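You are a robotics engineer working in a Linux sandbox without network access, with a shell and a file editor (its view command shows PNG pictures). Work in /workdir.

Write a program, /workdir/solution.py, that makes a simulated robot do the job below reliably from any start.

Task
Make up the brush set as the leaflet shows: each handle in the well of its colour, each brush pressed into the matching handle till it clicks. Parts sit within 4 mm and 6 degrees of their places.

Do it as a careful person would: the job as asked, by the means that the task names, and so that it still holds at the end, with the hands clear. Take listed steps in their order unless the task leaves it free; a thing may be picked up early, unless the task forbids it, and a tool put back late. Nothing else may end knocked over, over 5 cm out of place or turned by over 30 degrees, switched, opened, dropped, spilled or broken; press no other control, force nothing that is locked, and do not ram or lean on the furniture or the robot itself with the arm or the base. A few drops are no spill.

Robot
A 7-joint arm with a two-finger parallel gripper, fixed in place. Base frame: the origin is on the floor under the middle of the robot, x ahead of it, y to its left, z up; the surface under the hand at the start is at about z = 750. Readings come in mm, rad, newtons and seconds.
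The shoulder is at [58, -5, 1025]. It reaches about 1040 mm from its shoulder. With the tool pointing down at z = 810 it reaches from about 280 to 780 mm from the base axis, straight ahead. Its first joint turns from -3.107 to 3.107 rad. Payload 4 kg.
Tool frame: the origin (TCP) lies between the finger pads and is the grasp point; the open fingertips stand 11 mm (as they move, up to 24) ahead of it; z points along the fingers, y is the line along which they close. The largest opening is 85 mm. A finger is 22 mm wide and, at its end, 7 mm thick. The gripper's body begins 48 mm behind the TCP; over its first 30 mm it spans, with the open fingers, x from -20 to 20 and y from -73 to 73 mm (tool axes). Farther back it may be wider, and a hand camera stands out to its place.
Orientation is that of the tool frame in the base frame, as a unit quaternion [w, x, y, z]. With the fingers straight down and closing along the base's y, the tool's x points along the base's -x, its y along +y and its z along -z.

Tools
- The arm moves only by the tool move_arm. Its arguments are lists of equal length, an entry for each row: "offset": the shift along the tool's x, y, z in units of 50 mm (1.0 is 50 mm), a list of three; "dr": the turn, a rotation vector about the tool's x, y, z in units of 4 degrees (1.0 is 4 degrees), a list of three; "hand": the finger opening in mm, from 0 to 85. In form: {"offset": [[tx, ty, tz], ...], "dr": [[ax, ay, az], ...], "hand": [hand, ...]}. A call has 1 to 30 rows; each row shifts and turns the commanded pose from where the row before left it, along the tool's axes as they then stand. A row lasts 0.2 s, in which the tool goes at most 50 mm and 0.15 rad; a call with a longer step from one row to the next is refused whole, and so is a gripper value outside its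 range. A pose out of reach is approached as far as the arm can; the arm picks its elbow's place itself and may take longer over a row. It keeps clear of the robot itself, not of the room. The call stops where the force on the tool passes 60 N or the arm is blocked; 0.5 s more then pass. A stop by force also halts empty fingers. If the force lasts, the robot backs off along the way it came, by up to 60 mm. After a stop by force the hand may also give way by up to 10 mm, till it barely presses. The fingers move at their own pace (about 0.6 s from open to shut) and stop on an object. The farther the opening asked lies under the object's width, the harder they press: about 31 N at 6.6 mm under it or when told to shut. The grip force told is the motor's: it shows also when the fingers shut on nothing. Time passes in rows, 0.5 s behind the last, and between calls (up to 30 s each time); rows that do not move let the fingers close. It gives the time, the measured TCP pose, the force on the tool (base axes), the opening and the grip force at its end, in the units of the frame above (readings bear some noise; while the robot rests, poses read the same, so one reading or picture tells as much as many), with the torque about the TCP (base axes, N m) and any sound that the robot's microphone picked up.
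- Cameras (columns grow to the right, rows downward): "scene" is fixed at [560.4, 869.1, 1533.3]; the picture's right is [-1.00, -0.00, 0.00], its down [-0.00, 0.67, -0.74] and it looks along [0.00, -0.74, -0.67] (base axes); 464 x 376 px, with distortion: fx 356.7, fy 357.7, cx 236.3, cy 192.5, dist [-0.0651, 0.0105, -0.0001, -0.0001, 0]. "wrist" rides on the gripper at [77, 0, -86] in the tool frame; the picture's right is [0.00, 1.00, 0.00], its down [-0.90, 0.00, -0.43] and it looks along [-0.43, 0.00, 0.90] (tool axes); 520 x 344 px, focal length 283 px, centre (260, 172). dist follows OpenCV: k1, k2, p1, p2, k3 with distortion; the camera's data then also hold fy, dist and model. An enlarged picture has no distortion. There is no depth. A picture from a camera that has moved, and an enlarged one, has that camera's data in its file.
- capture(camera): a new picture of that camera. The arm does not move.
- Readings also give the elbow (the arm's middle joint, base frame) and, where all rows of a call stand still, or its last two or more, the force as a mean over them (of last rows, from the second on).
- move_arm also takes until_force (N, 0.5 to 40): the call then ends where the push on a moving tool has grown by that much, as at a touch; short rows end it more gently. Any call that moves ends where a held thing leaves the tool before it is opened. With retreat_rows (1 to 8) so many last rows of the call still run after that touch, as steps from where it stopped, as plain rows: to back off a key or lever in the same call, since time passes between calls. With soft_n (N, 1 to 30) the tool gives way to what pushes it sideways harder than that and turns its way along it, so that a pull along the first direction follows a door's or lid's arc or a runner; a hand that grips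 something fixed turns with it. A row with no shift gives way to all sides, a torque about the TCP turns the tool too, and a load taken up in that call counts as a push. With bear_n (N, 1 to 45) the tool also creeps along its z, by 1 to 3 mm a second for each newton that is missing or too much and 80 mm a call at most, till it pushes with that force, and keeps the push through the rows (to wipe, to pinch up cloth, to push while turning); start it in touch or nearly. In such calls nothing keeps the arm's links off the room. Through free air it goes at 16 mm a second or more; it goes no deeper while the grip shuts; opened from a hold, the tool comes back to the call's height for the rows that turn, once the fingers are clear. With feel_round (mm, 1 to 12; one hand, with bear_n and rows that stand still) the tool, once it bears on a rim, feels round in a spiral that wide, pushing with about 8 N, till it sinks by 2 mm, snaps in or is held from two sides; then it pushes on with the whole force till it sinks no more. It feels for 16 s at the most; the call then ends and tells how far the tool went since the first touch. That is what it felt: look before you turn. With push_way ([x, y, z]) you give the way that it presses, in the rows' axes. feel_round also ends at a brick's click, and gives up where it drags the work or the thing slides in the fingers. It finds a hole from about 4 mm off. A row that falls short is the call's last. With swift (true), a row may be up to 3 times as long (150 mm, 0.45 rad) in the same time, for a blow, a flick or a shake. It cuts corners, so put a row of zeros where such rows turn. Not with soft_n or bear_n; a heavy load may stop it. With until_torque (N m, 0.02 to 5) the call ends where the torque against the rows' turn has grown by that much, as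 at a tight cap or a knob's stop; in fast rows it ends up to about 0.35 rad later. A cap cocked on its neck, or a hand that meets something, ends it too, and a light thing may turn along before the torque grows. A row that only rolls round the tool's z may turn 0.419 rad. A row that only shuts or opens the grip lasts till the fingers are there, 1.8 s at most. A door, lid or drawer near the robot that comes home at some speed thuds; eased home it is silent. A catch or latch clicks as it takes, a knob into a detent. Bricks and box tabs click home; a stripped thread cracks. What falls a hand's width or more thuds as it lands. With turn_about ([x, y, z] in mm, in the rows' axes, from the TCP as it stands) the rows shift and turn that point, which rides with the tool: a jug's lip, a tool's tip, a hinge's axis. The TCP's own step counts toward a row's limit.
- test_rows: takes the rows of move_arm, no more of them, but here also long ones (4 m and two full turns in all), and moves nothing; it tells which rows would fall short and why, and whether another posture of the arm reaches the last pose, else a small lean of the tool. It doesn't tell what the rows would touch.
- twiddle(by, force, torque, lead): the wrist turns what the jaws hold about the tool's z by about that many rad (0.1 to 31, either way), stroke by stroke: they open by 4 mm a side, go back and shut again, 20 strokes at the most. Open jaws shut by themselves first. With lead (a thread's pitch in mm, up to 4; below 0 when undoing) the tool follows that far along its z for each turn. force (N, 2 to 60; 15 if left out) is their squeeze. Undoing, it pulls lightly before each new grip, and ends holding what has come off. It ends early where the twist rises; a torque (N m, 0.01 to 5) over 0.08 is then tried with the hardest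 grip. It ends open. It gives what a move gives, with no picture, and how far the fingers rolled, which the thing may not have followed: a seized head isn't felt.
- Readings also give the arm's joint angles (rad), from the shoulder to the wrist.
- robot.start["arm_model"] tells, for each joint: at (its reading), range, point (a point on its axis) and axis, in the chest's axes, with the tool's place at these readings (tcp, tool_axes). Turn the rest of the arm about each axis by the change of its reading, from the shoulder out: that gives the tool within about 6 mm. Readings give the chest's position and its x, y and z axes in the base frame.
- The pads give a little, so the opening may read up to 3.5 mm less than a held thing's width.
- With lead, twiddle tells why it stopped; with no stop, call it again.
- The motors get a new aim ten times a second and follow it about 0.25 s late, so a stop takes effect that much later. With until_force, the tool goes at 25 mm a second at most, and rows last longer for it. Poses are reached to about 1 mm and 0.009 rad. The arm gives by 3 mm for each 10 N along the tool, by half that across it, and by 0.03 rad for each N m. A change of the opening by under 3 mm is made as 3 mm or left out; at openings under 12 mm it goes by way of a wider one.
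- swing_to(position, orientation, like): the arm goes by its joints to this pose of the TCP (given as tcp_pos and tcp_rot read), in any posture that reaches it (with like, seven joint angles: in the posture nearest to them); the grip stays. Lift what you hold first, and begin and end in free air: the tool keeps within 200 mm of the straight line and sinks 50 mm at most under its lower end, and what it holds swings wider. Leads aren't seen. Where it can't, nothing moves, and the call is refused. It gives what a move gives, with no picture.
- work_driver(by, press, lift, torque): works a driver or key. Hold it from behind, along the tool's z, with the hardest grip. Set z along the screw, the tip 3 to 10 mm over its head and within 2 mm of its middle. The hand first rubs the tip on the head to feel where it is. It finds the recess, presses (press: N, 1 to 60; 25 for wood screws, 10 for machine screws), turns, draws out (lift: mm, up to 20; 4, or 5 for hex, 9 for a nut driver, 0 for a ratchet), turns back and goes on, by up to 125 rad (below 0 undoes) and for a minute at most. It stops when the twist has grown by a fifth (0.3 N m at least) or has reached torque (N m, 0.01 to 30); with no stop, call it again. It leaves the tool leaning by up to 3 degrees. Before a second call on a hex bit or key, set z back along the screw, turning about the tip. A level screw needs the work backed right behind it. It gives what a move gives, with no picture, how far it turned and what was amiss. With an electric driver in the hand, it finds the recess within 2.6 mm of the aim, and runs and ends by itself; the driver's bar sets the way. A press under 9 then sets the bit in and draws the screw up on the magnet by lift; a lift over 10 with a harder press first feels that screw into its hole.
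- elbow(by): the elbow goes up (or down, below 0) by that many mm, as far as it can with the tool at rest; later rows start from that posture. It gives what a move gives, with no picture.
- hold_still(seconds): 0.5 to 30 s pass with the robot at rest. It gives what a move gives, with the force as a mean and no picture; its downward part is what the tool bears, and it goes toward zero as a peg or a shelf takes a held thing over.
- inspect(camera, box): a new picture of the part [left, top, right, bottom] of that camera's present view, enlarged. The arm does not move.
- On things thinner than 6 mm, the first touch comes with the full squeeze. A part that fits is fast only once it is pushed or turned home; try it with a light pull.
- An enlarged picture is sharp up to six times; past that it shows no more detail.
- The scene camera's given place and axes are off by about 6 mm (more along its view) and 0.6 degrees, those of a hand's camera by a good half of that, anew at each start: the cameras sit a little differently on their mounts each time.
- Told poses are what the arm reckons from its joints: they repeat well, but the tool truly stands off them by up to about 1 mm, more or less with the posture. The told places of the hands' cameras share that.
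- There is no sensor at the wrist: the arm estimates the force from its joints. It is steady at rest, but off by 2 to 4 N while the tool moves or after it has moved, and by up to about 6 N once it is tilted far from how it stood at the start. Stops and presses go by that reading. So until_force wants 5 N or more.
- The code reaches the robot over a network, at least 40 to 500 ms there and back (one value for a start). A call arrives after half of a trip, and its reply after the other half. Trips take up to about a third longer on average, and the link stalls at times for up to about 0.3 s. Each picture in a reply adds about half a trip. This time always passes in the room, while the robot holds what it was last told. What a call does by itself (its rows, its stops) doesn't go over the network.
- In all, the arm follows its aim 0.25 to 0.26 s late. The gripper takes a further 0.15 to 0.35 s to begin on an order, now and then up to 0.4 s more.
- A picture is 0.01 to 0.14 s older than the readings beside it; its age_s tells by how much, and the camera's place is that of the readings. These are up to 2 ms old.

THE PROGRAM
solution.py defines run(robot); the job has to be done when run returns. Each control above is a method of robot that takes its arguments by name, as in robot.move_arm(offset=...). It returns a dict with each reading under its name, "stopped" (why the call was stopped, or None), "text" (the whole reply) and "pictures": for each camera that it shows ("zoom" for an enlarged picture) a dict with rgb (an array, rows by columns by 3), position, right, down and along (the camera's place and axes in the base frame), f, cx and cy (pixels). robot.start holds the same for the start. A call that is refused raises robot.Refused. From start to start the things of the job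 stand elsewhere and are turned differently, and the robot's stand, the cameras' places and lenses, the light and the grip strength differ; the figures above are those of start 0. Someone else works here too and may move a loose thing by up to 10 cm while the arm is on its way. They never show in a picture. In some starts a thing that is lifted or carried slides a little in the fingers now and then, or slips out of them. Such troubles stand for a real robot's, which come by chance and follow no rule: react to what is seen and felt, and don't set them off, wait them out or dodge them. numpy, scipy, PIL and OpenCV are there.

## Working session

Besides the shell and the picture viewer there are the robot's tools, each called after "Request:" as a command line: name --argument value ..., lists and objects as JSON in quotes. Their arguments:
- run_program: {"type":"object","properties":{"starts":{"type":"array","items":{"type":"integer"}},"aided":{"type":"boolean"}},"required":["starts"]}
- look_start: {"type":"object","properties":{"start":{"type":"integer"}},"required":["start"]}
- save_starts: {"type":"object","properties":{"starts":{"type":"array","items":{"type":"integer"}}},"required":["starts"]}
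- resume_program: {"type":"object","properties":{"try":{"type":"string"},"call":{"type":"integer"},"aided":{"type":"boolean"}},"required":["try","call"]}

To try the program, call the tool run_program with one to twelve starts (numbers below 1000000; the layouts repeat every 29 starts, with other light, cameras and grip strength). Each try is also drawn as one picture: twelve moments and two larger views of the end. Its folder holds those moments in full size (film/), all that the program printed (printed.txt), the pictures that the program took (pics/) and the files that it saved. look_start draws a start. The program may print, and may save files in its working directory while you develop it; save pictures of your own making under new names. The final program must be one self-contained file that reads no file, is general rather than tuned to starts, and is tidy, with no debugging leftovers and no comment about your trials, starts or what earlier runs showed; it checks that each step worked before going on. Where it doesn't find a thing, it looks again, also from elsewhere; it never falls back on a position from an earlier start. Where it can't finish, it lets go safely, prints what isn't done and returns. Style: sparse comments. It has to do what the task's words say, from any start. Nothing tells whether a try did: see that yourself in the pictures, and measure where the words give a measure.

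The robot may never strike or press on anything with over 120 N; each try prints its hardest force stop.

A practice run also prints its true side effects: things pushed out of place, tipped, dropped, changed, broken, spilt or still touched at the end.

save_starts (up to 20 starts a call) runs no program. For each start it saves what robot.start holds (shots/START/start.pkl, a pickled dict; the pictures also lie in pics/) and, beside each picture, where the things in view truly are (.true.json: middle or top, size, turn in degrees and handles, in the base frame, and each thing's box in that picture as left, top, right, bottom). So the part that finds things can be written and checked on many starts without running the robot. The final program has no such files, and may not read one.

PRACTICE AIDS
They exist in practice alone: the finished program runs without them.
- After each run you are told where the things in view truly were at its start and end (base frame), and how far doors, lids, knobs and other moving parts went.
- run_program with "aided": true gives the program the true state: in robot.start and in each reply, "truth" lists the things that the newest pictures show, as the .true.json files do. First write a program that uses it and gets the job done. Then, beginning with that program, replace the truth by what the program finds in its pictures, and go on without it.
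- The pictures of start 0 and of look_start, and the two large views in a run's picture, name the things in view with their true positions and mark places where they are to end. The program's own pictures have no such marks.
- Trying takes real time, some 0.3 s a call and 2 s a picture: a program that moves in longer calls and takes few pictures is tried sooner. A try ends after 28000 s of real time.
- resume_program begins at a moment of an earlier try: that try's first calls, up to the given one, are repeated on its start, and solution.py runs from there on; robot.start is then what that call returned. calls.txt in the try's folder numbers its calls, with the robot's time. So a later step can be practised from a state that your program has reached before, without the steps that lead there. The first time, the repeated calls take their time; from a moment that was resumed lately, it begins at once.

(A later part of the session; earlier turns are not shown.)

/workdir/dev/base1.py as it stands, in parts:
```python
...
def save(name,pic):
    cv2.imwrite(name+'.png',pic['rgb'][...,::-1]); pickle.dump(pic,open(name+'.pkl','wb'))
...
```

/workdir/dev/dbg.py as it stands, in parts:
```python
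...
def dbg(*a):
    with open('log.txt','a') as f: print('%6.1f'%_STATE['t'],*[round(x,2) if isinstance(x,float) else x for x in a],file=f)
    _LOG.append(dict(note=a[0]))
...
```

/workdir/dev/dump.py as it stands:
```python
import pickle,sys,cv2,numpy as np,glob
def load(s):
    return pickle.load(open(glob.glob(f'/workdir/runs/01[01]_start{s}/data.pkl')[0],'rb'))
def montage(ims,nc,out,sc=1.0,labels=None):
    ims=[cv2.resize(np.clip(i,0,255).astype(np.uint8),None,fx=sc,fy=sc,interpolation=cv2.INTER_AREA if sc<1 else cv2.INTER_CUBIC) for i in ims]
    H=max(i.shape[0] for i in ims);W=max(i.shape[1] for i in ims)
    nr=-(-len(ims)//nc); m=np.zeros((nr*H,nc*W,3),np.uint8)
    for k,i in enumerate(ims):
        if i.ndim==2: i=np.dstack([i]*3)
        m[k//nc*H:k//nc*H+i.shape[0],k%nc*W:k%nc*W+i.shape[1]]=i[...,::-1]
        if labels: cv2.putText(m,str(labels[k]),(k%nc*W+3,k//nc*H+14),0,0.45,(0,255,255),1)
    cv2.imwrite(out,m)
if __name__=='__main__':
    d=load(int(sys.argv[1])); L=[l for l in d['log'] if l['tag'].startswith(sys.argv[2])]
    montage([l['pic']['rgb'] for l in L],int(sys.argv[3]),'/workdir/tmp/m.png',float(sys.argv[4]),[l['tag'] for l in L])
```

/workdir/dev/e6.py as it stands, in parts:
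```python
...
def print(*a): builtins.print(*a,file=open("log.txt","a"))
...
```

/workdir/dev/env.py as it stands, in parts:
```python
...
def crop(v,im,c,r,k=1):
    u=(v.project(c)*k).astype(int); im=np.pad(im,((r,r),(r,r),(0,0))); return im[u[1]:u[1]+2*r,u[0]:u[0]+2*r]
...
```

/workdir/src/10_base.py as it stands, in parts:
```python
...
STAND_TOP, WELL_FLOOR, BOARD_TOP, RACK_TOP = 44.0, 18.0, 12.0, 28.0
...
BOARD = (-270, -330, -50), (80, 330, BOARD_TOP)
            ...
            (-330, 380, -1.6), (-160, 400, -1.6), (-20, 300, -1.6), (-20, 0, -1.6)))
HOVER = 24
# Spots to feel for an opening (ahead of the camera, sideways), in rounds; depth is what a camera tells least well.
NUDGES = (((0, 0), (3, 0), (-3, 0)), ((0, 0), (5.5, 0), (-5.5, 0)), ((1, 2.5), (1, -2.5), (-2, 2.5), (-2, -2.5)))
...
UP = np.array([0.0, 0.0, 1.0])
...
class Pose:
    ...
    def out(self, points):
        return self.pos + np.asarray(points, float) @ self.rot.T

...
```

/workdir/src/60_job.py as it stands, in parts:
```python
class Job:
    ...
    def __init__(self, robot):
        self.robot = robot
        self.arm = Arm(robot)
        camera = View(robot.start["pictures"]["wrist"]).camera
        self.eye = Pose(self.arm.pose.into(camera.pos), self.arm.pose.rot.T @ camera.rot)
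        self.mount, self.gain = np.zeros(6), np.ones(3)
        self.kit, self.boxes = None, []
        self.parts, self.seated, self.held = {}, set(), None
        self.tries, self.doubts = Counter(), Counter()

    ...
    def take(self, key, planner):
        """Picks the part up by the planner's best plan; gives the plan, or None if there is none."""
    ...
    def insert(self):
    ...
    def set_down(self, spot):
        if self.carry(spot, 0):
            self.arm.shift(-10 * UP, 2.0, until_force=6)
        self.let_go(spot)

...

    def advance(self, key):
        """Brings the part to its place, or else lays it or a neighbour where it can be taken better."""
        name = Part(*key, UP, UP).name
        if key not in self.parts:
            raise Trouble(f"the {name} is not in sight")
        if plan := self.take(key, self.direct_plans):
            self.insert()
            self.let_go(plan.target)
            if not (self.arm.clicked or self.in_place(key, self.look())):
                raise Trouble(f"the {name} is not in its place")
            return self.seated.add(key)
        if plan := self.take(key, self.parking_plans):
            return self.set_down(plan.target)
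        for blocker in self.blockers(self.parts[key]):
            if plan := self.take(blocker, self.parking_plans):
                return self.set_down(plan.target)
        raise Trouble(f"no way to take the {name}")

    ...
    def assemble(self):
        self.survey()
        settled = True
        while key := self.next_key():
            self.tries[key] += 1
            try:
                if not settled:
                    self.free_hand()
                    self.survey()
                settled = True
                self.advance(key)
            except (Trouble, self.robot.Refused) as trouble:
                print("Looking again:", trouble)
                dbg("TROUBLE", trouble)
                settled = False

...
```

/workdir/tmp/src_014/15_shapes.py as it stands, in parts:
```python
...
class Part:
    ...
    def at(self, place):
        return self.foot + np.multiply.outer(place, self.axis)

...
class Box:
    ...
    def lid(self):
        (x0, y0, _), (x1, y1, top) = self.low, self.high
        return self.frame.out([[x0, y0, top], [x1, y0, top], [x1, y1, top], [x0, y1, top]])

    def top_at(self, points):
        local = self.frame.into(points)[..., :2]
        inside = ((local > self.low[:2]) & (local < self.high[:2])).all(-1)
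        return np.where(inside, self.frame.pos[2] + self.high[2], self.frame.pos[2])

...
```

View /workdir/runs/015_start18/film.png

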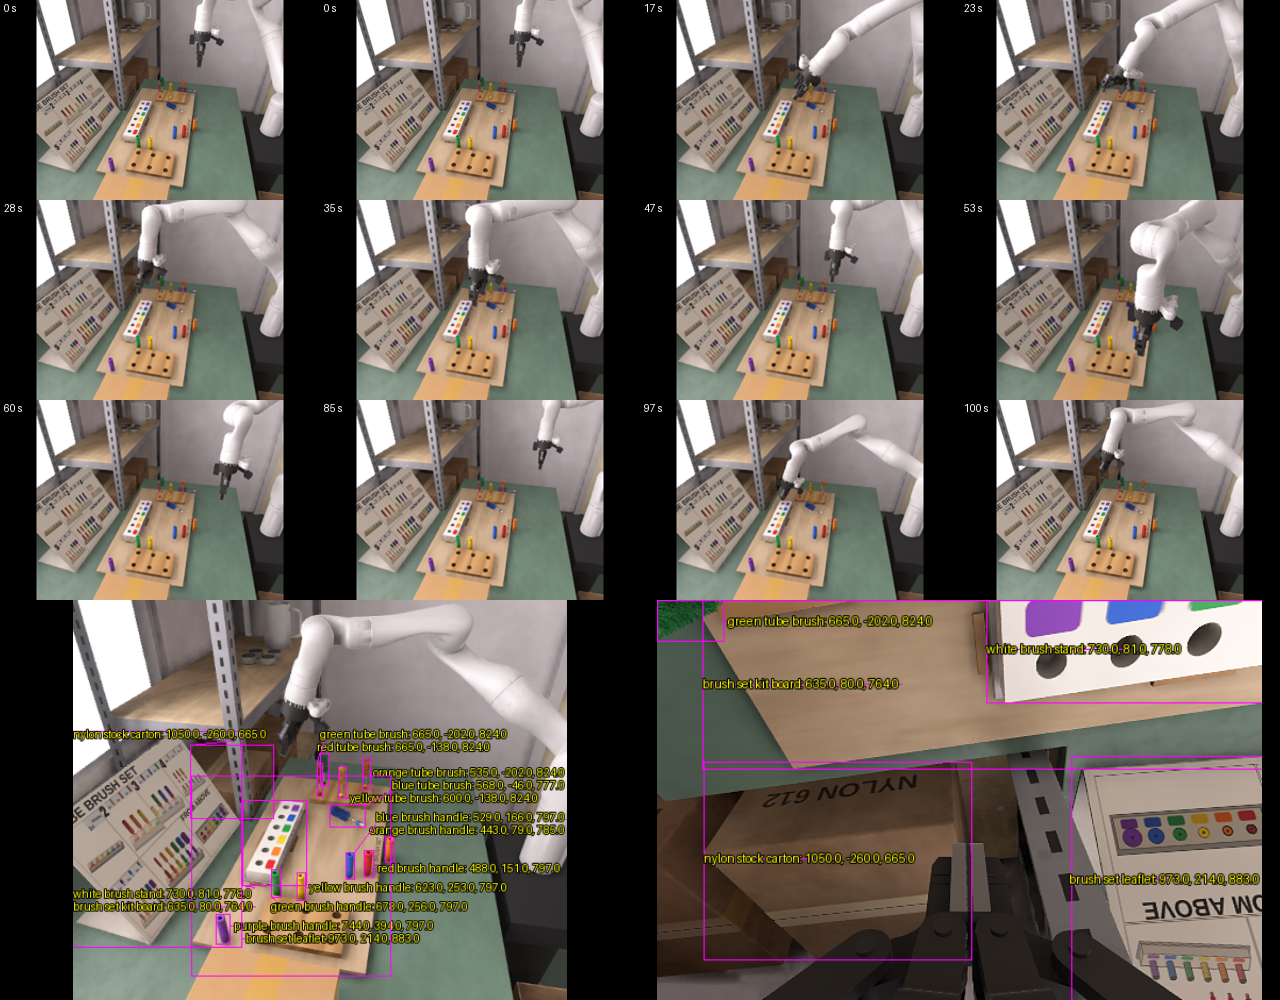

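```bash
cd /workdir; cat runs/015_start18/log.txt | head -30; cat runs/015_start18/printed.txt; cat runs/015_start18/calls.txt | cut -c1-150 | tail -40; python3 -c "
from PIL import Image
import glob
fs=sorted(glob.glob('runs/015_start18/film/*.png'))
print(Image.open(fs[0]).size)
ims=[Image.open(f) for f in fs]
W,H=ims[0].size
box=(int(W*.42),int(H*.3),int(W*.92),int(H*.62))
cr=[im.crop(box) for im in ims]
w,h=cr[0].size
s=1280/4/w
M=Image.new('RGB',(1280,int(h*s)*3))
for i,c in enumerate(cr): M.paste(c.resize((320,int(h*s)),Image.LANCZOS),((i%4)*320,(i//4)*int(h*s)))
M.save('tmp/m.png')
"
```

```text
  28.2 kit [729.5  79.2 747.7] [-3.329e+00 -2.994e+00  5.079e+00 -2.000e-03  0.000e+00 -5.000e-03] [1.   1.   0.99]
  63.3 survey 11 [('yellow brush', [-130.0, -217.0, 15.0], [-0.0, -0.0, 1.0]), ('red handle', [-242.0, 71.0, 12.0], [-0.0, 0.0, 1.0]), ('orange brush', [-195.0, -282.0, 15.0], [-0.0, 0.0, 1.0]), ('purple handle', [15.0, 314.0, 12.0], [-0.0, -0.0, 1.0]), ('red brush', [-65.0, -218.0, 15.0], [-0.0, -0.0, 1.0]), ('green handle', [-50.0, 175.0, 12.0], [-0.0, 0.0, 1.0]), ('green brush', [-65.0, -282.0, 15.0], [-0.0, 0.0, 1.0]), ('blue handle', [-201.0, 86.0, 12.0], [-0.0, 0.0, 1.0]), ('purple brush', [-273.0, -326.0, 32.0], [1.0, 0.0, -0.0]), ('yellow handle', [-106.0, 173.0, 12.0], [-0.0, -0.0, 1.0]), ('blue brush', [-219.0, -104.0, 29.0], [0.9, -0.5, -0.0]), ('orange handle', [-286.0, -2.0, -0.0], [-0.0, 0.0, 1.0])]
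  94.4   reply stopped in row 10: the force on the tool changed by as much as was asked; the commanded pose now lies on the row's line, as far along as the tool got [] [750. -78. 795.] [-0.7  2.1  0.2]
  96.9   reply stopped in row 10: the force on the tool changed by as much as was asked; the commanded pose now lies on the row's line, as far along as the tool got ['heard: thud, thud'] [750. -77. 794.] [-0.6 -0.2  0. ]
  99.4 cpu 28.07
10 [  20.8 -157.1   47. ] [-0.7  2.1  0.2] stopped in row 10: the force o
20 [  20.3 -156.6   46.7] [-0.6 -0.2  0. ] stopped in row 10: the force o
20 32.0 s capture
21 32.2 s test_rows
22 35.0 s move_arm
23 35.1 s capture
24 35.2 s test_rows
25 37.8 s move_arm
26 37.9 s capture
27 38.0 s test_rows
28 40.8 s move_arm
29 40.9 s capture
30 41.0 s test_rows
31 43.6 s move_arm
32 43.7 s capture
33 43.9 s test_rows
34 46.8 s move_arm
35 47.1 s capture
36 47.3 s test_rows
37 50.0 s move_arm
38 50.1 s capture
39 50.3 s test_rows
40 53.5 s move_arm
41 53.5 s capture
42 53.7 s test_rows
43 56.1 s move_arm
44 56.1 s capture
45 56.3 s test_rows
46 59.9 s move_arm
47 60.0 s capture
48 60.1 s test_rows
49 63.3 s move_arm
50 63.4 s capture
51 85.3 s move_arm
52 85.4 s test_rows
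53 91.0 s move_arm
54 91.7 s move_arm
55 94.4 s move_arm
56 96.9 s move_arm
57 97.6 s move_arm
58 99.4 s move_arm
59 99.5 s capture
(640, 400)
```

View /workdir/tmp/m.png

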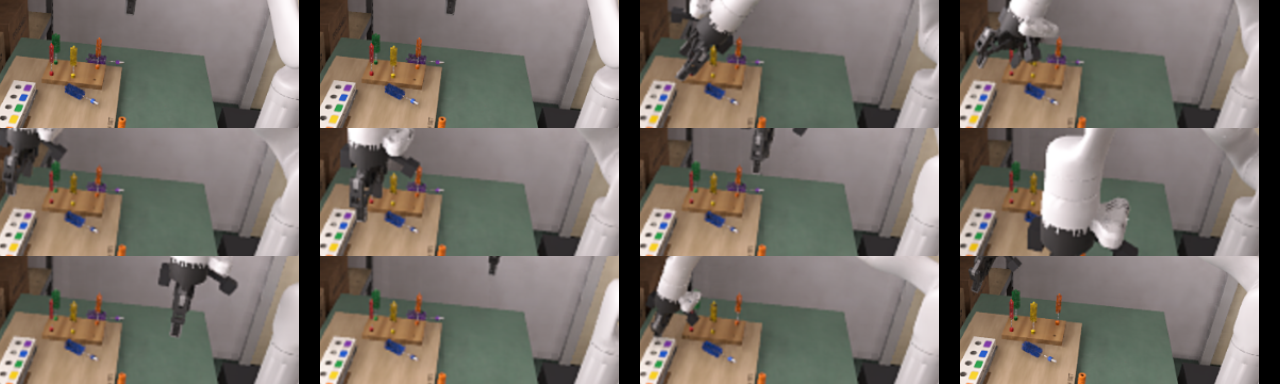

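```bash
cd /workdir; cat dev/dbg.py; cat dev/runlog.py; cat dev/summ.py; cat build.sh
```

```text
import pickle as _pk, os as _os, time as _time
_LOG=[]; _STATE={'truth':{}, 't':0}
def dbg(*a):
    with open('log.txt','a') as f: print('%6.1f'%_STATE['t'],*[round(x,2) if isinstance(x,float) else x for x in a],file=f)
    _LOG.append(dict(note=a[0]))
def dbg_reply(arm,reply):
    _STATE['t']=reply['t']
    if reply['stopped'] or 'heard' in reply['text'] or 'short' in reply['text']:
        dbg('  reply',reply['stopped'],[l for l in reply['text'].split('\n') if 'heard' in l or 'short' in l][:2],arm.pose.pos.round(),arm.force)
def dbg_picture(job,picture):
    _LOG.append(dict(pic={k:(cv2.imencode('.png',v)[1] if k=='rgb' else v) for k,v in picture.items()},tcp=job.arm.pose.pos,rot=job.arm.pose.rot,opening=job.arm.opening,t=_STATE['t'],truth=dict(_STATE['truth']),
        held=job.held and (job.held.key,job.held.foot,job.held.axis),parts={k:(p.foot,p.axis) for k,p in job.parts.items()}))
def dbg_truth(job,part):
    t=_STATE['truth'].get(COLOURS[part.colour]+(' tube brush' if part.brush else ' brush handle'))
    return '' if t is None else 'err %s tilt %.0f/%d'%((part.middle-t['centre']).round(1),np.degrees(np.arccos(np.clip(part.axis[2],-1,1))),t['tilt'])
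def dbg_end(job):
    _pk.dump(dict(log=_LOG,mount=job.mount,gain=job.gain,kit=job.kit and (job.kit.pos,job.kit.rot)),open('data.pkl','wb'))
class _Spy:
    def __init__(s,r): s.r=r
    def __getattr__(s,n):
        f=getattr(s.r,n)
        if n not in('capture','inspect'): return f
        def g(**k):
            o=f(**k)
            if n=='capture': _STATE['truth']={}
            _STATE['truth'].update({t['name']:t for t in o.get('truth',[])}); return o
        return g
_run=run
def run(robot):
    t=_time.process_time()
    try: _run(_Spy(robot))
    finally: dbg('cpu',_time.process_time()-t)
def dbg_sync(arm):
    e=arm.pose.pos-arm.aim.pos; r=rotvec(arm.pose.rot@arm.aim.rot.T)
    with open('sync.txt','a') as f: print('%6.1f'%_STATE['t'],arm.aim.pos.round(),e.round(1),r.round(3),arm.joints.round(2),arm.stopped[:20],file=f)
from env import *
def rload(run):
    d=pickle.load(open(glob.glob(f'/workdir/runs/{run}*/data.pkl')[0],'rb'))
    d['pics']=[l for l in d['log'] if 'pic' in l]
    return d
def rview(d,l,boxes=True):
    p=dict(l['pic']); p['rgb']=cv2.imdecode(p['rgb'],1)
    v=View(p,d['mount'],d['gain']); mask_fingers(v,Pose(l['tcp'],l['rot']),l['opening'])
    if boxes and d['kit']:
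        kit=Pose(*d['kit']); hide_labels(v,kit); v.boxes=scene_boxes(kit)
    return v
def at(d,t0,t1=None): return [l for l in d['pics'] if t0-0.06<=l['t']<=(t1 or t0)+0.06]
def heldof(l):
    k,f,a=l['held']; return Part(k[0],k[1],f,a).out(Pose(l['tcp'],l['rot']))
def partsof(l): return {k:Part(k[0],k[1],*v) for k,v in l['parts'].items()}
if __name__=='__main__':
    d=rload(sys.argv[1]); L=at(d,float(sys.argv[2]),float(sys.argv[3])); ims=[]
    for l in L:
        v=rview(d,l); P=list(partsof(l).values())+([heldof(l)] if l['held'] else [])
        ims.append(draw(v,P))
        if 'm' in sys.argv[4:]: ims.append(draw(v,P,True))
    n=len(ims); nc=2 if n<=4 else 3 if n<=9 else 4
    montage(ims,nc,'/workdir/tmp/m.png',min(1,1500/520/nc),[l['t'] for l in L for _ in range(len(ims)//len(L))])
import sys,glob,re,numpy as np
num=lambda s:[float(x) for x in re.findall(r'-?\d+\.?\d*(?:e[-+]\d+)?|nan',s)]
for f in sorted(glob.glob(f'/workdir/runs/{sys.argv[1]}*/log.txt')):
    L=open(f).read().split('\n'); out=[]; name=''; fmax=0; ex=0;pl=0; tilt=0
    for l in L:
        w=l.split()
        if len(w)<2: continue
        k=w[1]; n=num(l[6:]); t=w[0]
        if k=='plan':
            name=' '.join(w[2:4]); pl+=1
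            if n[0]<1: out.append(f'{t} weakplan {name} {n[0]}')
        if k=='examine':
            ex+=1
            if not n[0]>.7 or (len(n)>4 and np.linalg.norm(n[2:5])>3): out.append(l[:90].strip())
        if k=='held' and (n[0]<.5 or np.linalg.norm(n[1:4])>4.5): out.append(name+' '+re.sub(' +',' ',l[:120]))
        if k=='pushed' and n[0]<10: out.append(f'{t} MISS {name} {n[0]}')
        if k=='aligned' and np.hypot(*n[:2])>1.2: out.append(l.strip()[:60])
        if k=='press':
            fmax=max(fmax,n[3])
            if 'False' in l: out.append(f'{t} noclick {name} {n[0]} {n[3]}')
        if k=='confirm':
            if not n[0]>.55 or abs(n[3])>2.5: out.append(re.sub(' +',' ',l[:70]))
            if 'tilt' in l: tilt=max(tilt,n[-1])
        if k in('TROUBLE','neighbour') or 'thud' in l or 'short' in l: out.append(l.strip()[:130])
        if k=='survey' and n[0]>11: out.append(l[:20])
    print('==',f.split('/')[-2],'examines',ex,'picks',pl,'noway',sum('no way' in l for l in L),'fmax',fmax,'tilt',tilt,L[-2][:25]); 
    for o in out: print('   ',o)
#!/bin/sh
# build.sh dev|final
cd /workdir
if [ "$1" = final ]; then cat src/[0-9]*.py | grep -v '^ *dbg[_a-z]*(' > solution.py
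else cat src/[0-9]*.py dev/dbg.py > solution.py; fi
python3 -m py_compile solution.py && wc -l solution.py
```

```bash
cd /workdir; cat > tmp/t30.py <<'E'
import sys; sys.path.insert(0,'/workdir/dev')
import pickle,glob,numpy as np
for f in sorted(glob.glob('/workdir/runs/01[234]_*/data.pkl')):
    d=pickle.load(open(f,'rb')); pics=[l for l in d['log'] if 'pic' in l]
    last={}; out=[]
    held=set()
    for l in pics:
        for n,t in l['truth'].items():
            if 'tube brush' not in n and 'brush handle' not in n: continue
            c=np.array(t['centre'],float)
            if n in last and np.linalg.norm(c-last[n][0])>1.5 and last[n][2]>50 and t['tilt']>50 and c[2]<800:
                out.append(f"{n[:-5]} t {last[n][1]:.0f}-{l['t']:.0f} {last[n][0]} d {c-last[n][0]} yaw {last[n][3]}->{t.get('turn',t.get('yaw'))}")
            last[n]=(c,l['t'],t['tilt'],t.get('turn',t.get('yaw')))
    print(f.split('/')[-2]); [print('   ',o) for o in out]
E
python3 tmp/t30.py
```

```text
012_start0
    purple tube  t 92-109 [508.  16. 780.] d [  8. -10.   0.] yaw -51.0->-56.0
013_start13
    purple tube  t 403-424 [ 760. -220.  768.] d [4. 1. 0.] yaw 4.0->10.0
    purple tube  t 557-594 [ 764. -219.  768.] d [-366.  613.   -1.] yaw 10.0->-40.0
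013_start14
    purple tube  t 452-475 [ 508. -260.  778.] d [-2.  0. -1.] yaw -25.0->-23.0
013_start20
013_start6
    orange brush h t 131-163 [ 606. -425.  759.] d [-168.   72.    0.] yaw 178.0->-132.0
    purple tube  t 562-583 [ 201. -516.  780.] d [-35. -48.   0.] yaw -27.0->-27.0
    purple tube  t 583-583 [ 166. -564.  780.] d [-24. -29.   0.] yaw -27.0->154.0
014_start12
    blue tube  t 483-513 [ 773. -338.  765.] d [-203.  412.   11.] yaw 146.0->-81.0
014_start16
014_start17
    purple tube  t 198-210 [ 624. -161.  777.] d [-3.  2.  0.] yaw -22.0->-27.0
014_start18
    blue tube  t 81-96 [563. -55. 777.] d [5. 9. 0.] yaw 71.0->59.0
014_start19
    purple tube  t 102-115 [548.  66. 780.] d [  3. -12.   0.] yaw -74.0->-77.0
014_start20
    red brush h t 102-138 [727. 446. 759.] d [-178. -267.   12.] yaw 174.0->-69.0
014_start21
014_start23
    yellow brush h t 182-202 [417. 386. 759.] d [-40.  39.   0.] yaw -90.0->81.0
014_start25
    blue tube  t 112-124 [ 158. -541.  777.] d [10. -4.  0.] yaw -44.0->-22.0
014_start26
014_start28
    purple tube  t 117-139 [598.  -3. 780.] d [ 5. 11.  0.] yaw 67.0->68.0
014_start7
```

```bash
cd /workdir; for r in 012_start0 014_start18 014_start19 014_start25 014_start28 014_start17; do echo == $r; grep -v reply runs/$r/log.txt | sed -n 3,9p | cut -c1-110; done; awk '$2>60 && $2<112' runs/014_start18/calls.txt | tr '\n' ';'
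```

```text
== 012_start0
  92.4 examine red handle 0.95 0.76 err [-0.4  1.1 -1. ] tilt 0/0
  97.1 plan red handle 5.9 [28.  0. 54.] [-0.5   0.   -0.87] 34.0
 109.0 held 0.83 [-0.2  0.2  0.9] [ 0.007  0.004 -0.004] err [ 0.4  1.1 -1.3] tilt 1/0
 109.0 well [-0.2  0.7  0.1]
 114.5 aligned [-0.2 -0.3  5.6] [-0.002  0.001  1.   ]
 117.5 pushed 26.2 [-0.9  1.6  3.5] 
 121.8 confirm red handle 0.91 [-0.  0.  0.] [0.002 0.    1.   ] err [-0.5  0.7 -0.9] tilt 0/0
== 014_start18
  81.0 examine red handle 0.95 0.41 err [ 0.2 -0.8 -1.9] tilt 0/0
  84.8 plan red handle 5.9 [28.  0. 60.] [-0.5   0.   -0.87] 34.0
  96.5 held 0.88 [-0.9  0.2  0.5] [ 0.008 -0.013 -0.004] err [ 0.4 -1.3 -2.5] tilt 1/0
  96.5    firm [-0.7  0.2 -0.1] err [ 0.1 -1.2 -2.1] tilt 0/0
  96.5 well [0.  0.  0.3]
  99.2 aligned [ 0.3 -0.1  4.8] [-0.003  0.     1.   ]
 102.0 pushed 26.3 [-0.7  0.9 -0.5] False
== 014_start19
  85.4 examine red handle 0.95 1.45 err [-0.5  0.6 -0.6] tilt 0/0
  90.2 plan red handle 5.9 [28.  0. 54.] [-0.5   0.   -0.87] 34.0
 101.9 held 0.87 [-0.8  0.6  1.2] [ 0.014 -0.013 -0.008] err [ 0.8  0.5 -1.4] tilt 1/1
 101.9    firm [-0.5  0.5  0.3] err [ 0.6  0.7 -0.7] tilt 0/1
 101.9 well [-0.2  0.5  0.2]
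 107.7 aligned [-0.3  0.7  5.2] [-0.001  0.002  1.   ]
 110.6 pushed 26.0 [-0.4 -0.8  2. ] False
== 014_start25
  94.0 examine red handle 0.84 0.15 err [-0.6 -0.6 -0.2] tilt 0/0
  98.8 plan red handle 5.7 [28.  0. 60.] [-0.5   0.   -0.87] 34.0
 111.9 held 0.88 [ 0.4 -0.9 -1.3] [-0.038  0.005  0.023] err [-0.9 -0.7 -0.4] tilt 3/0
 111.9    firm [-0.1 -0.9 -0.1] err [-1.1 -0.2 -1. ] tilt 0/0
 111.9 well [-0.1  0.2 -0.2]
 117.6 aligned [0.  0.4 5.5] [-0.002 -0.005  1.   ]
 120.5 pushed 25.7 [-2.2 -2.4  6.3] False
== 014_start28
 116.7 examine red handle 0.92 0.57 err [-0.2  0.5 -0. ] tilt 0/0
 122.9 plan red handle 5.9 [28.  0. 54.] [-0.5   0.   -0.87] 34.0
 139.0 held 0.87 [ 0.5 -0.1 -0. ] [-0.035 -0.009  0.022] err [-0.1  0.4  0.1] tilt 2/0
 139.0    firm [ 0.1 -0.1  0.3] err [-1.   0.6  0. ] tilt 1/0
 139.0 well [-0.6 -0.2 -0.2]
 148.2 aligned [-0.1 -1.   5.1] [-0.004 -0.003  1.   ]
 151.4 pushed 26.0 [-1.5 -2.7  5. ] False
== 014_start17
  93.7 examine red handle 0.95 1.18 err [ 0.2 -0.3 -1.9] tilt 0/0
  97.7 plan red handle 5.9 [28.  0. 54.] [-0.5   0.   -0.87] 34.0
 108.3 held 0.86 [-0.1  0.3 -0.6] [-0.042 -0.009  0.026] err [ 1.7 -0.9 -2.3] tilt 3/0
 108.3    firm [-0.6  0.2 -0. ] err [ 0.7 -0.7 -2.6] tilt 0/0
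 108.3 well [-0.1 -0.1  0.1]
 113.5 aligned [-0.1 -0.2  5.2] [0.001 0.004 1.   ]
 116.3 pushed 26.0 [-0.9  0.  -1.7] False
49 60.1 s move_arm;50 60.2 s capture;51 74.3 s move_arm;52 74.8 s test_rows;53 78.6 s move_arm;54 78.7 s capture;55 78.8 s inspect;56 79.0 s test_rows;57 81.0 s move_arm;58 81.0 s capture;59 81.2 s inspect;60 83.0 s move_arm;61 83.2 s test_rows;62 84.8 s move_arm;63 85.7 s move_arm;64 86.7 s move_arm;65 89.2 s move_arm;66 90.4 s move_arm;67 91.8 s move_arm;68 91.9 s test_rows;69 95.2 s move_arm;70 96.5 s move_arm;71 96.6 s capture;72 96.7 s inspect;73 97.1 s inspect;74 97.2 s inspect;75 98.5 s move_arm;76 99.2 s move_arm;77 102.0 s move_arm;78 102.9 s move_arm;79 104.1 s move_arm;80 105.7 s move_arm;81 105.8 s capture;82 105.9 s inspect;83 108.1 s move_arm;84 108.6 s test_rows;85 111.4 s move_arm;86 111.5 s capture;87 111.6 s inspect;88 111.8 s test_rows;
```

```bash
cd /workdir; cat > tmp/t31.py <<'E'
import json,glob,numpy as np
for s in range(29):
    T={}
    for f in glob.glob(f'/workdir/shots/{s}/**/*.true.json',recursive=True):
        j=json.load(open(f)); 
        for t in (j if isinstance(j,list) else j.get('things',j)): T[t['name']]=t
    if s==0: print(T['white brush stand'],T['brush set kit board'])
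    st=T['white brush stand']; b=T['brush set kit board']
    c=np.array(st['centre'][:2],float); e=c-np.array(b['centre'][:2],float); e/=np.linalg.norm(e)
    R=np.array([e,[-e[1],e[0]]])
    print(s,[ (n.split()[0][:3]+n.split()[1][0],(R@(np.array(t['centre'][:2])-c)).round().astype(int).tolist(),t['centre'][2],t.get('turn')) for n,t in T.items() if ('tube' in n or 'handle' in n) and t['tilt']>30])
E
python3 tmp/t31.py
```

```text
{'name': 'white brush stand', 'centre': [730.0, 130.0, 778.0], 'size': [300.0, 80.0, 32.0], 'yaw': -90.0, 'tilt': 0, 'foot_top_z': [762.0, 794.0], 'box': [163, 174, 202, 253]} {'name': 'brush set kit board', 'centre': [635.0, 130.0, 764.0], 'size': [660.0, 350.0, 28.0], 'yaw': -90.0, 'tilt': 0, 'foot_top_z': [750.0, 778.0], 'box': [134, 148, 283, 316]}
0 [('blut', [-87, -433], 765.0, None), ('purt', [-222, -114], 780.0, None)]
1 [('blut', [-205, 103], 777.0, None), ('purt', [-6, -264], 780.0, None)]
2 [('blut', [-217, -128], 777.0, None), ('purt', [-171, -42], 780.0, None)]
3 [('blut', [-76, -367], 767.0, None), ('purt', [-208, -137], 780.0, None)]
4 [('blut', [-249, -80], 776.0, None), ('purt', [-9, -357], 768.0, None)]
5 [('blut', [-150, -439], 765.0, None), ('purt', [-272, -277], 780.0, None)]Traceback (most recent call last):
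  File "/workdir/tmp/t31.py", line 8, in <module>
    st=T['white brush stand']; b=T['brush set kit board']
       ~^^^^^^^^^^^^^^^^^^^^^
KeyError: 'white brush stand'
```

```bash
cd /workdir; for r in 012_start0 014_start18 014_start19 014_start25 014_start28 014_start17; do echo == $r; grep survey runs/$r/log.txt | head -1 | grep -o "('red handle[^)]*)\|('blue brush[^)]*)\|('purple brush[^)]*)"; done
cat > tmp/t31.py <<'E'
import json,glob,numpy as np
for s in range(29):
    T={}
    for f in glob.glob(f'/workdir/shots/{s}/**/*.true.json',recursive=True):
        j=json.load(open(f)); 
        for t in (j if isinstance(j,list) else j.get('things',j)): T[t['name']]=t
    b=T['brush set kit board']; a=np.radians(b['yaw']+90); e=np.array([np.cos(a),np.sin(a)])
    if b['centre'][1]<-500: e=np.array([0,-1.])
    c=np.array(b['centre'][:2])+95*e
    R=np.array([e,[-e[1],e[0]]])
    print(s,[ (n.split()[0][:3]+n.split()[1][0],(R@(np.array(t['centre'][:2])-c)).round().astype(int).tolist(),int(t['centre'][2]),int(t['yaw'])) for n,t in T.items() if ('tube' in n or 'handle' in n) and t['tilt']>30])
E
python3 tmp/t31.py
```

```text
== 012_start0
('red handle', [-251.0, 226.0, 12.0], [-0.0, 0.0, 1.0])
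('purple brush', [-171.0, -80.0, 31.0], [-0.8, -0.6, -0.0])
('blue brush', [-39.0, -469.0, 16.0], [-0.8, 0.6, 0.0])
== 014_start18
('red handle', [-242.0, 70.0, 12.0], [-0.0, 0.0, 1.0])
('purple brush', [-273.0, -326.0, 32.0], [1.0, -0.0, -0.0])
('blue brush', [-219.0, -105.0, 29.0], [0.9, -0.5, -0.0])
== 014_start19
('blue brush', [-300.0, -97.0, 16.0], [-0.2, -1.0, -0.0])
('red handle', [-288.0, 41.0, 0.0], [-0.0, -0.0, 1.0])
('purple brush', [-240.0, -26.0, 31.0], [1.0, 0.2, -0.0])
== 014_start25
('purple brush', [-328.0, -366.0, 17.0], [1.0, 0.1, 0.0])
('blue brush', [-132.0, -145.0, 28.0], [0.4, 0.9, -0.0])
('red handle', [-283.0, 251.0, -0.0], [-0.0, 0.0, 1.0])
== 014_start28
('red handle', [-247.0, -42.0, 12.0], [-0.0, 0.0, 1.0])
('blue brush', [-1.0, -398.0, 17.0], [-0.9, 0.5, -0.0])
('purple brush', [-186.0, -110.0, 31.0], [0.9, -0.4, -0.0])
== 014_start17
('blue brush', [-238.0, -211.0, 28.0], [-0.3, -1.0, -0.0])
('red handle', [-131.0, 138.0, 12.0], [-0.0, -0.0, 1.0])
('purple brush', [-87.0, -285.0, 41.0], [-0.3, -0.9, -0.2])
0 [('blut', [-87, -433], 765, -127), ('purt', [-222, -114], 780, -51)]
1 [('blut', [-205, 103], 777, -45), ('purt', [-6, -264], 780, 25)]
2 [('blut', [-217, -128], 777, 8), ('purt', [-171, -42], 780, 3)]
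3 [('blut', [-76, -367], 767, -154), ('purt', [-208, -137], 780, -61)]
4 [('blut', [-249, -80], 776, -131), ('purt', [-9, -357], 768, -95)]
5 [('blut', [-150, -439], 765, -90), ('purt', [-272, -277], 780, -31)]Traceback (most recent call last):
  File "/workdir/tmp/t31.py", line 7, in <module>
    b=T['brush set kit board']; a=np.radians(b['yaw']+90); e=np.array([np.cos(a),np.sin(a)])
      ~^^^^^^^^^^^^^^^^^^^^^^^
KeyError: 'brush set kit board'
```

```bash
cd /workdir; cat > tmp/t31.py <<'E'
import json,glob,numpy as np
for s in range(29):
    T={}
    for f in glob.glob(f'/workdir/shots/{s}/**/*.true.json',recursive=True):
        j=json.load(open(f)); 
        for t in (j if isinstance(j,list) else j.get('things',j)): T[t['name']]=t
    b=T.get('brush set kit board',dict(centre=[280,-635],yaw=180)); e=np.array([1.,0])
    if b['centre'][1]<-500: e=np.array([0,-1.])
    c=np.array(b['centre'][:2])+95*e
    R=np.array([e,[-e[1],e[0]]])
    print(s,len([n for n in T if 'tube' in n or 'handle' in n]),[ (n.split()[0][:3]+n.split()[1][0],(R@(np.array(t['centre'][:2])-c)).round().astype(int).tolist(),int(t['centre'][2]),int(t['yaw'])) for n,t in T.items() if ('tube' in n or 'handle' in n) and t['tilt']>30])
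E
python3 tmp/t31.py
```

```text
0 12 [('blut', [-87, -433], 765, -127), ('purt', [-222, -114], 780, -51)]
1 12 [('blut', [-205, 103], 777, -45), ('purt', [-6, -264], 780, 25)]
2 13 [('blut', [-217, -128], 777, 8), ('purt', [-171, -42], 780, 3)]
3 12 [('blut', [-76, -367], 767, -154), ('purt', [-208, -137], 780, -61)]
4 12 [('blut', [-249, -80], 776, -131), ('purt', [-9, -357], 768, -95)]
5 12 [('blut', [-150, -439], 765, -90), ('purt', [-272, -277], 780, -31)]
6 12 [('orab', [-305, 326], 759, 178), ('blut', [-230, -180], 776, -147), ('purt', [-214, -79], 780, -27)]
7 13 [('redb', [-315, 168], 759, -90), ('blut', [-286, 100], 767, -61), ('purt', [-310, -165], 767, -152)]
8 12 [('blut', [-706, 170], 767, 169), ('purt', [-708, 277], 780, 132)]
9 12 [('blut', [-490, 446], 777, -80), ('purt', [-700, 157], 767, -177)]
10 12 [('blut', [-101, -70], 777, 36), ('purt', [19, -200], 780, -3)]
11 12 [('blut', [-175, -369], 765, -166), ('purt', [-238, -86], 780, -61)]
12 12 [('blut', [43, -418], 765, 146), ('purt', [-210, -383], 768, -80)]
13 12 [('blut', [-208, -162], 776, 96), ('purt', [-20, -350], 768, -78)]
14 12 [('yelb', [-1169, 275], 782, 177), ('blut', [-699, 355], 777, 76), ('purt', [-471, 227], 778, -29)]
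15 12 [('blut', [-685, 455], 777, -47), ('purt', [-889, 231], 780, -21)]
16 12 [('blut', [-196, -144], 776, 76), ('purt', [-334, -183], 767, 141)]
17 12 [('blut', [-641, 195], 776, -17), ('purt', [-569, 344], 777, -22)]
18 12 [('blut', [-167, -135], 777, 71), ('purt', [-213, -326], 780, 54)]
19 12 [('blub', [-103, 359], 783, -104), ('blut', [-312, -156], 764, 168), ('purt', [-182, -14], 780, -74)]
20 12 [('redb', [-3, 366], 759, 174), ('blut', [-202, -154], 777, 65), ('purt', [-180, -259], 795, 64)]
21 12 [('orab', [-314, 292], 759, 95), ('blut', [-87, 86], 776, -14), ('purt', [-302, -295], 767, -145)]
22 12 [('blut', [-739, 358], 777, 60), ('purt', [-498, 144], 767, 173)]
23 12 [('yelb', [-313, 206], 759, -90), ('blut', [-232, -350], 765, 15), ('purt', [-326, -213], 767, 144)]
24 12 [('blut', [-461, 252], 767, -134), ('purt', [-713, 303], 780, 83)]
25 12 [('blut', [-189, -122], 777, -44), ('purt', [-336, -306], 768, -83)]
26 12 [('blub', [-305, 76], 759, 89), ('blut', [-88, -399], 764, 99), ('purt', [-181, -366], 768, -160)]
27 12 [('blut', [-105, -371], 764, -110), ('purt', [-236, -139], 779, 112)]
28 12 [('orab', [-1220, 433], 782, -151), ('yelb', [-1219, 257], 782, 96), ('blut', [-489, 395], 765, -27), ('purt', [-727, 318], 780, 67)]
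```

```bash
cd /workdir; cat dev/env.py | head -40; cat dev/fake.py; cat > tmp/t31.py <<'E'
import json,glob,numpy as np
for s in range(29):
    T={}
    for f in glob.glob(f'/workdir/shots/{s}/**/*.true.json',recursive=True):
        j=json.load(open(f)); 
        for t in (j if isinstance(j,list) else j.get('things',j)): T[t['name']]=t
    if 'brush set kit board' not in T: print(s,{n:t['centre'] for n,t in T.items() if 'tube' not in n and 'handle' not in n})
E
python3 tmp/t31.py
```

```text
import sys,glob,pickle,time
sys.path.insert(0,'/workdir/dev')
for _f in sorted(glob.glob('/workdir/src/[0-9]*.py')): exec(compile(open(_f).read(),_f,'exec'))
from dump import load,montage
def dbg(*a): pass
dbg_reply=dbg_picture=dbg_truth=dbg_sync=dbg
SETS=(16,13,14,19,28,20,6,7,26,12,2,21)
def gain_of(d):
    if 'gain' not in d:
        kit=Pose(*d['kit']); d['gain']=white_balance([View(l['pic'],d['mount']) for l in d['log'] if l['tag']=='cal'],kit)
    return d['gain']
def mkview(d,l):
    v=View(l['pic'],d['mount'],gain_of(d)); mask_fingers(v,Pose(l['tcp'],l['rot']),l['opening']); return v
def views_of(d,tag): return [mkview(d,l) for l in d['log'] if l['tag'].startswith(tag)]
PAL=np.array([[255,0,0],[255,128,0],[255,255,0],[0,255,0],[0,80,255],[200,0,255],[40,40,40],[110,110,110]])
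def hide_labels(v,kit):
    v.hide(kit.out([[LABEL_X+a*13,b*135,STAND_TOP] for a in(-1,1) for b in(-1,1)]))
def draw(v,parts,mask=False,k=1):
    im=(PAL[v.tint] if mask else v.rgb).astype(np.uint8).copy()
    if k>1: im=cv2.resize(im,None,fx=k,fy=k,interpolation=cv2.INTER_NEAREST if mask else cv2.INTER_CUBIC)
    for p in parts:
        for u in v.project(outline(v,p)[0])*k: 
            if 0<=u[0]<im.shape[1] and 0<=u[1]<im.shape[0]: im[int(u[1]),int(u[0])]=255 if mask else (0,255,255)
    return im
def crop(v,im,c,r,k=1):
    u=(v.project(c)*k).astype(int); im=np.pad(im,((r,r),(r,r),(0,0))); return im[u[1]:u[1]+2*r,u[0]:u[0]+2*r]
def scene_boxes(kit): return [Box(kit,*b) for b in (BOARD,*RACKS,STAND,((-230,390,0),(-10,630,110)))]
def prep(d,tag):
    kit=Pose(*d['kit']); V=views_of(d,tag)
    for v in V: hide_labels(v,kit); v.boxes=scene_boxes(kit)
    return V
def found(s): return {k:Part(k[0],k[1],*v) for k,v in pickle.load(open('/workdir/tmp/found.pkl','rb'))[s].items()}
def tname(p): return COLOURS[p.colour]+(' tube brush' if p.brush else ' brush handle')
from runlog import *
import types
class FakeRobot:
    def __init__(s,start): s.start=pickle.load(open(f'/workdir/shots/{start%29}/start.pkl','rb')); s.start.setdefault('stopped',None); s.start.setdefault('text','')
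def fakejob(run,start,t):
    d=rload(run); l=[l for l in d['pics'] if l['t']<=t+.06][-1]
    j=Job(FakeRobot(start)); j.kit=Pose(*d['kit']); j.boxes=scene_boxes(j.kit); j.parts=partsof(l); j.arm.aim=j.arm.pose=Pose(l['tcp'],l['rot']); j.mount=d['mount']
    return j
def show(j,P,n=6):
    for p in P[:n]:
        print(' merit %.1f'%p.merit,'held',p.held.foot.round(),p.held.axis.round(2),'grip %.1f'%grip_merit(p.held),'open',p.opening,'slack %.0f'%j.arm.slack(p.pose.pos,p.pose.rot),'z',(p.pose.rot[:,2]@j.kit.rot).round(2),'y',(p.pose.rot[:,1]@j.kit.rot).round(2))
6 {}
8 {}
9 {}
14 {}
15 {}
17 {}
22 {}
24 {}
28 {}
```

```bash
cd /workdir; python3 - <<'E'
import re
p='src/60_job.py'; s=open(p).read()
s=s.replace('''        self.parts, self.seated, self.held = {}, set(), None
''','''        self.parts, self.held = {}, None
        self.seated, self.secured = set(), set()
''')
s=s.replace('''    def advance(self, key):
''','''    def could_roll_off(self, part):
        """Whether the part lies on the board so near its edge that a small roll would take it over."""
        board, centre = Box(self.kit, *BOARD), part.at(part.length / 2 + 4 * part.brush)
        height = centre[2] - part.radius - self.kit.pos[2]
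        beside = centre + np.outer([-ROLL, ROLL], np.cross(part.axis, UP))
        return abs(part.axis[2]) < 0.15 and abs(height - BOARD_TOP) < 5 and board.top_at(beside).min() < board.lid[0, 2] - 1

    def secure(self):
        """Lays what could roll off the board on a safe spot."""
        for key in [key for key, part in self.parts.items() if key not in self.secured and self.could_roll_off(part)]:
            self.secured.add(key)
            dbg("secure", self.parts[key].name)
            if plan := self.take(key, self.parking_plans):
                self.set_down(plan.target)

    def advance(self, key):
''')
s=s.replace('''                settled = True
                self.advance(key)''','''                settled = True
                self.secure()
                self.advance(key)''')
open(p,'w').write(s)
p='src/10_base.py'; s=open(p).read()
s=s.replace("HOVER = 24\n","HOVER, ROLL = 24, 16\n")
open(p,'w').write(s)
p='dev/summ.py'; s=open(p).read()
s=s.replace("('TROUBLE','neighbour')","('TROUBLE','neighbour','secure')")
open(p,'w').write(s)
E
./build.sh dev
```

```text
1447 solution.py
```

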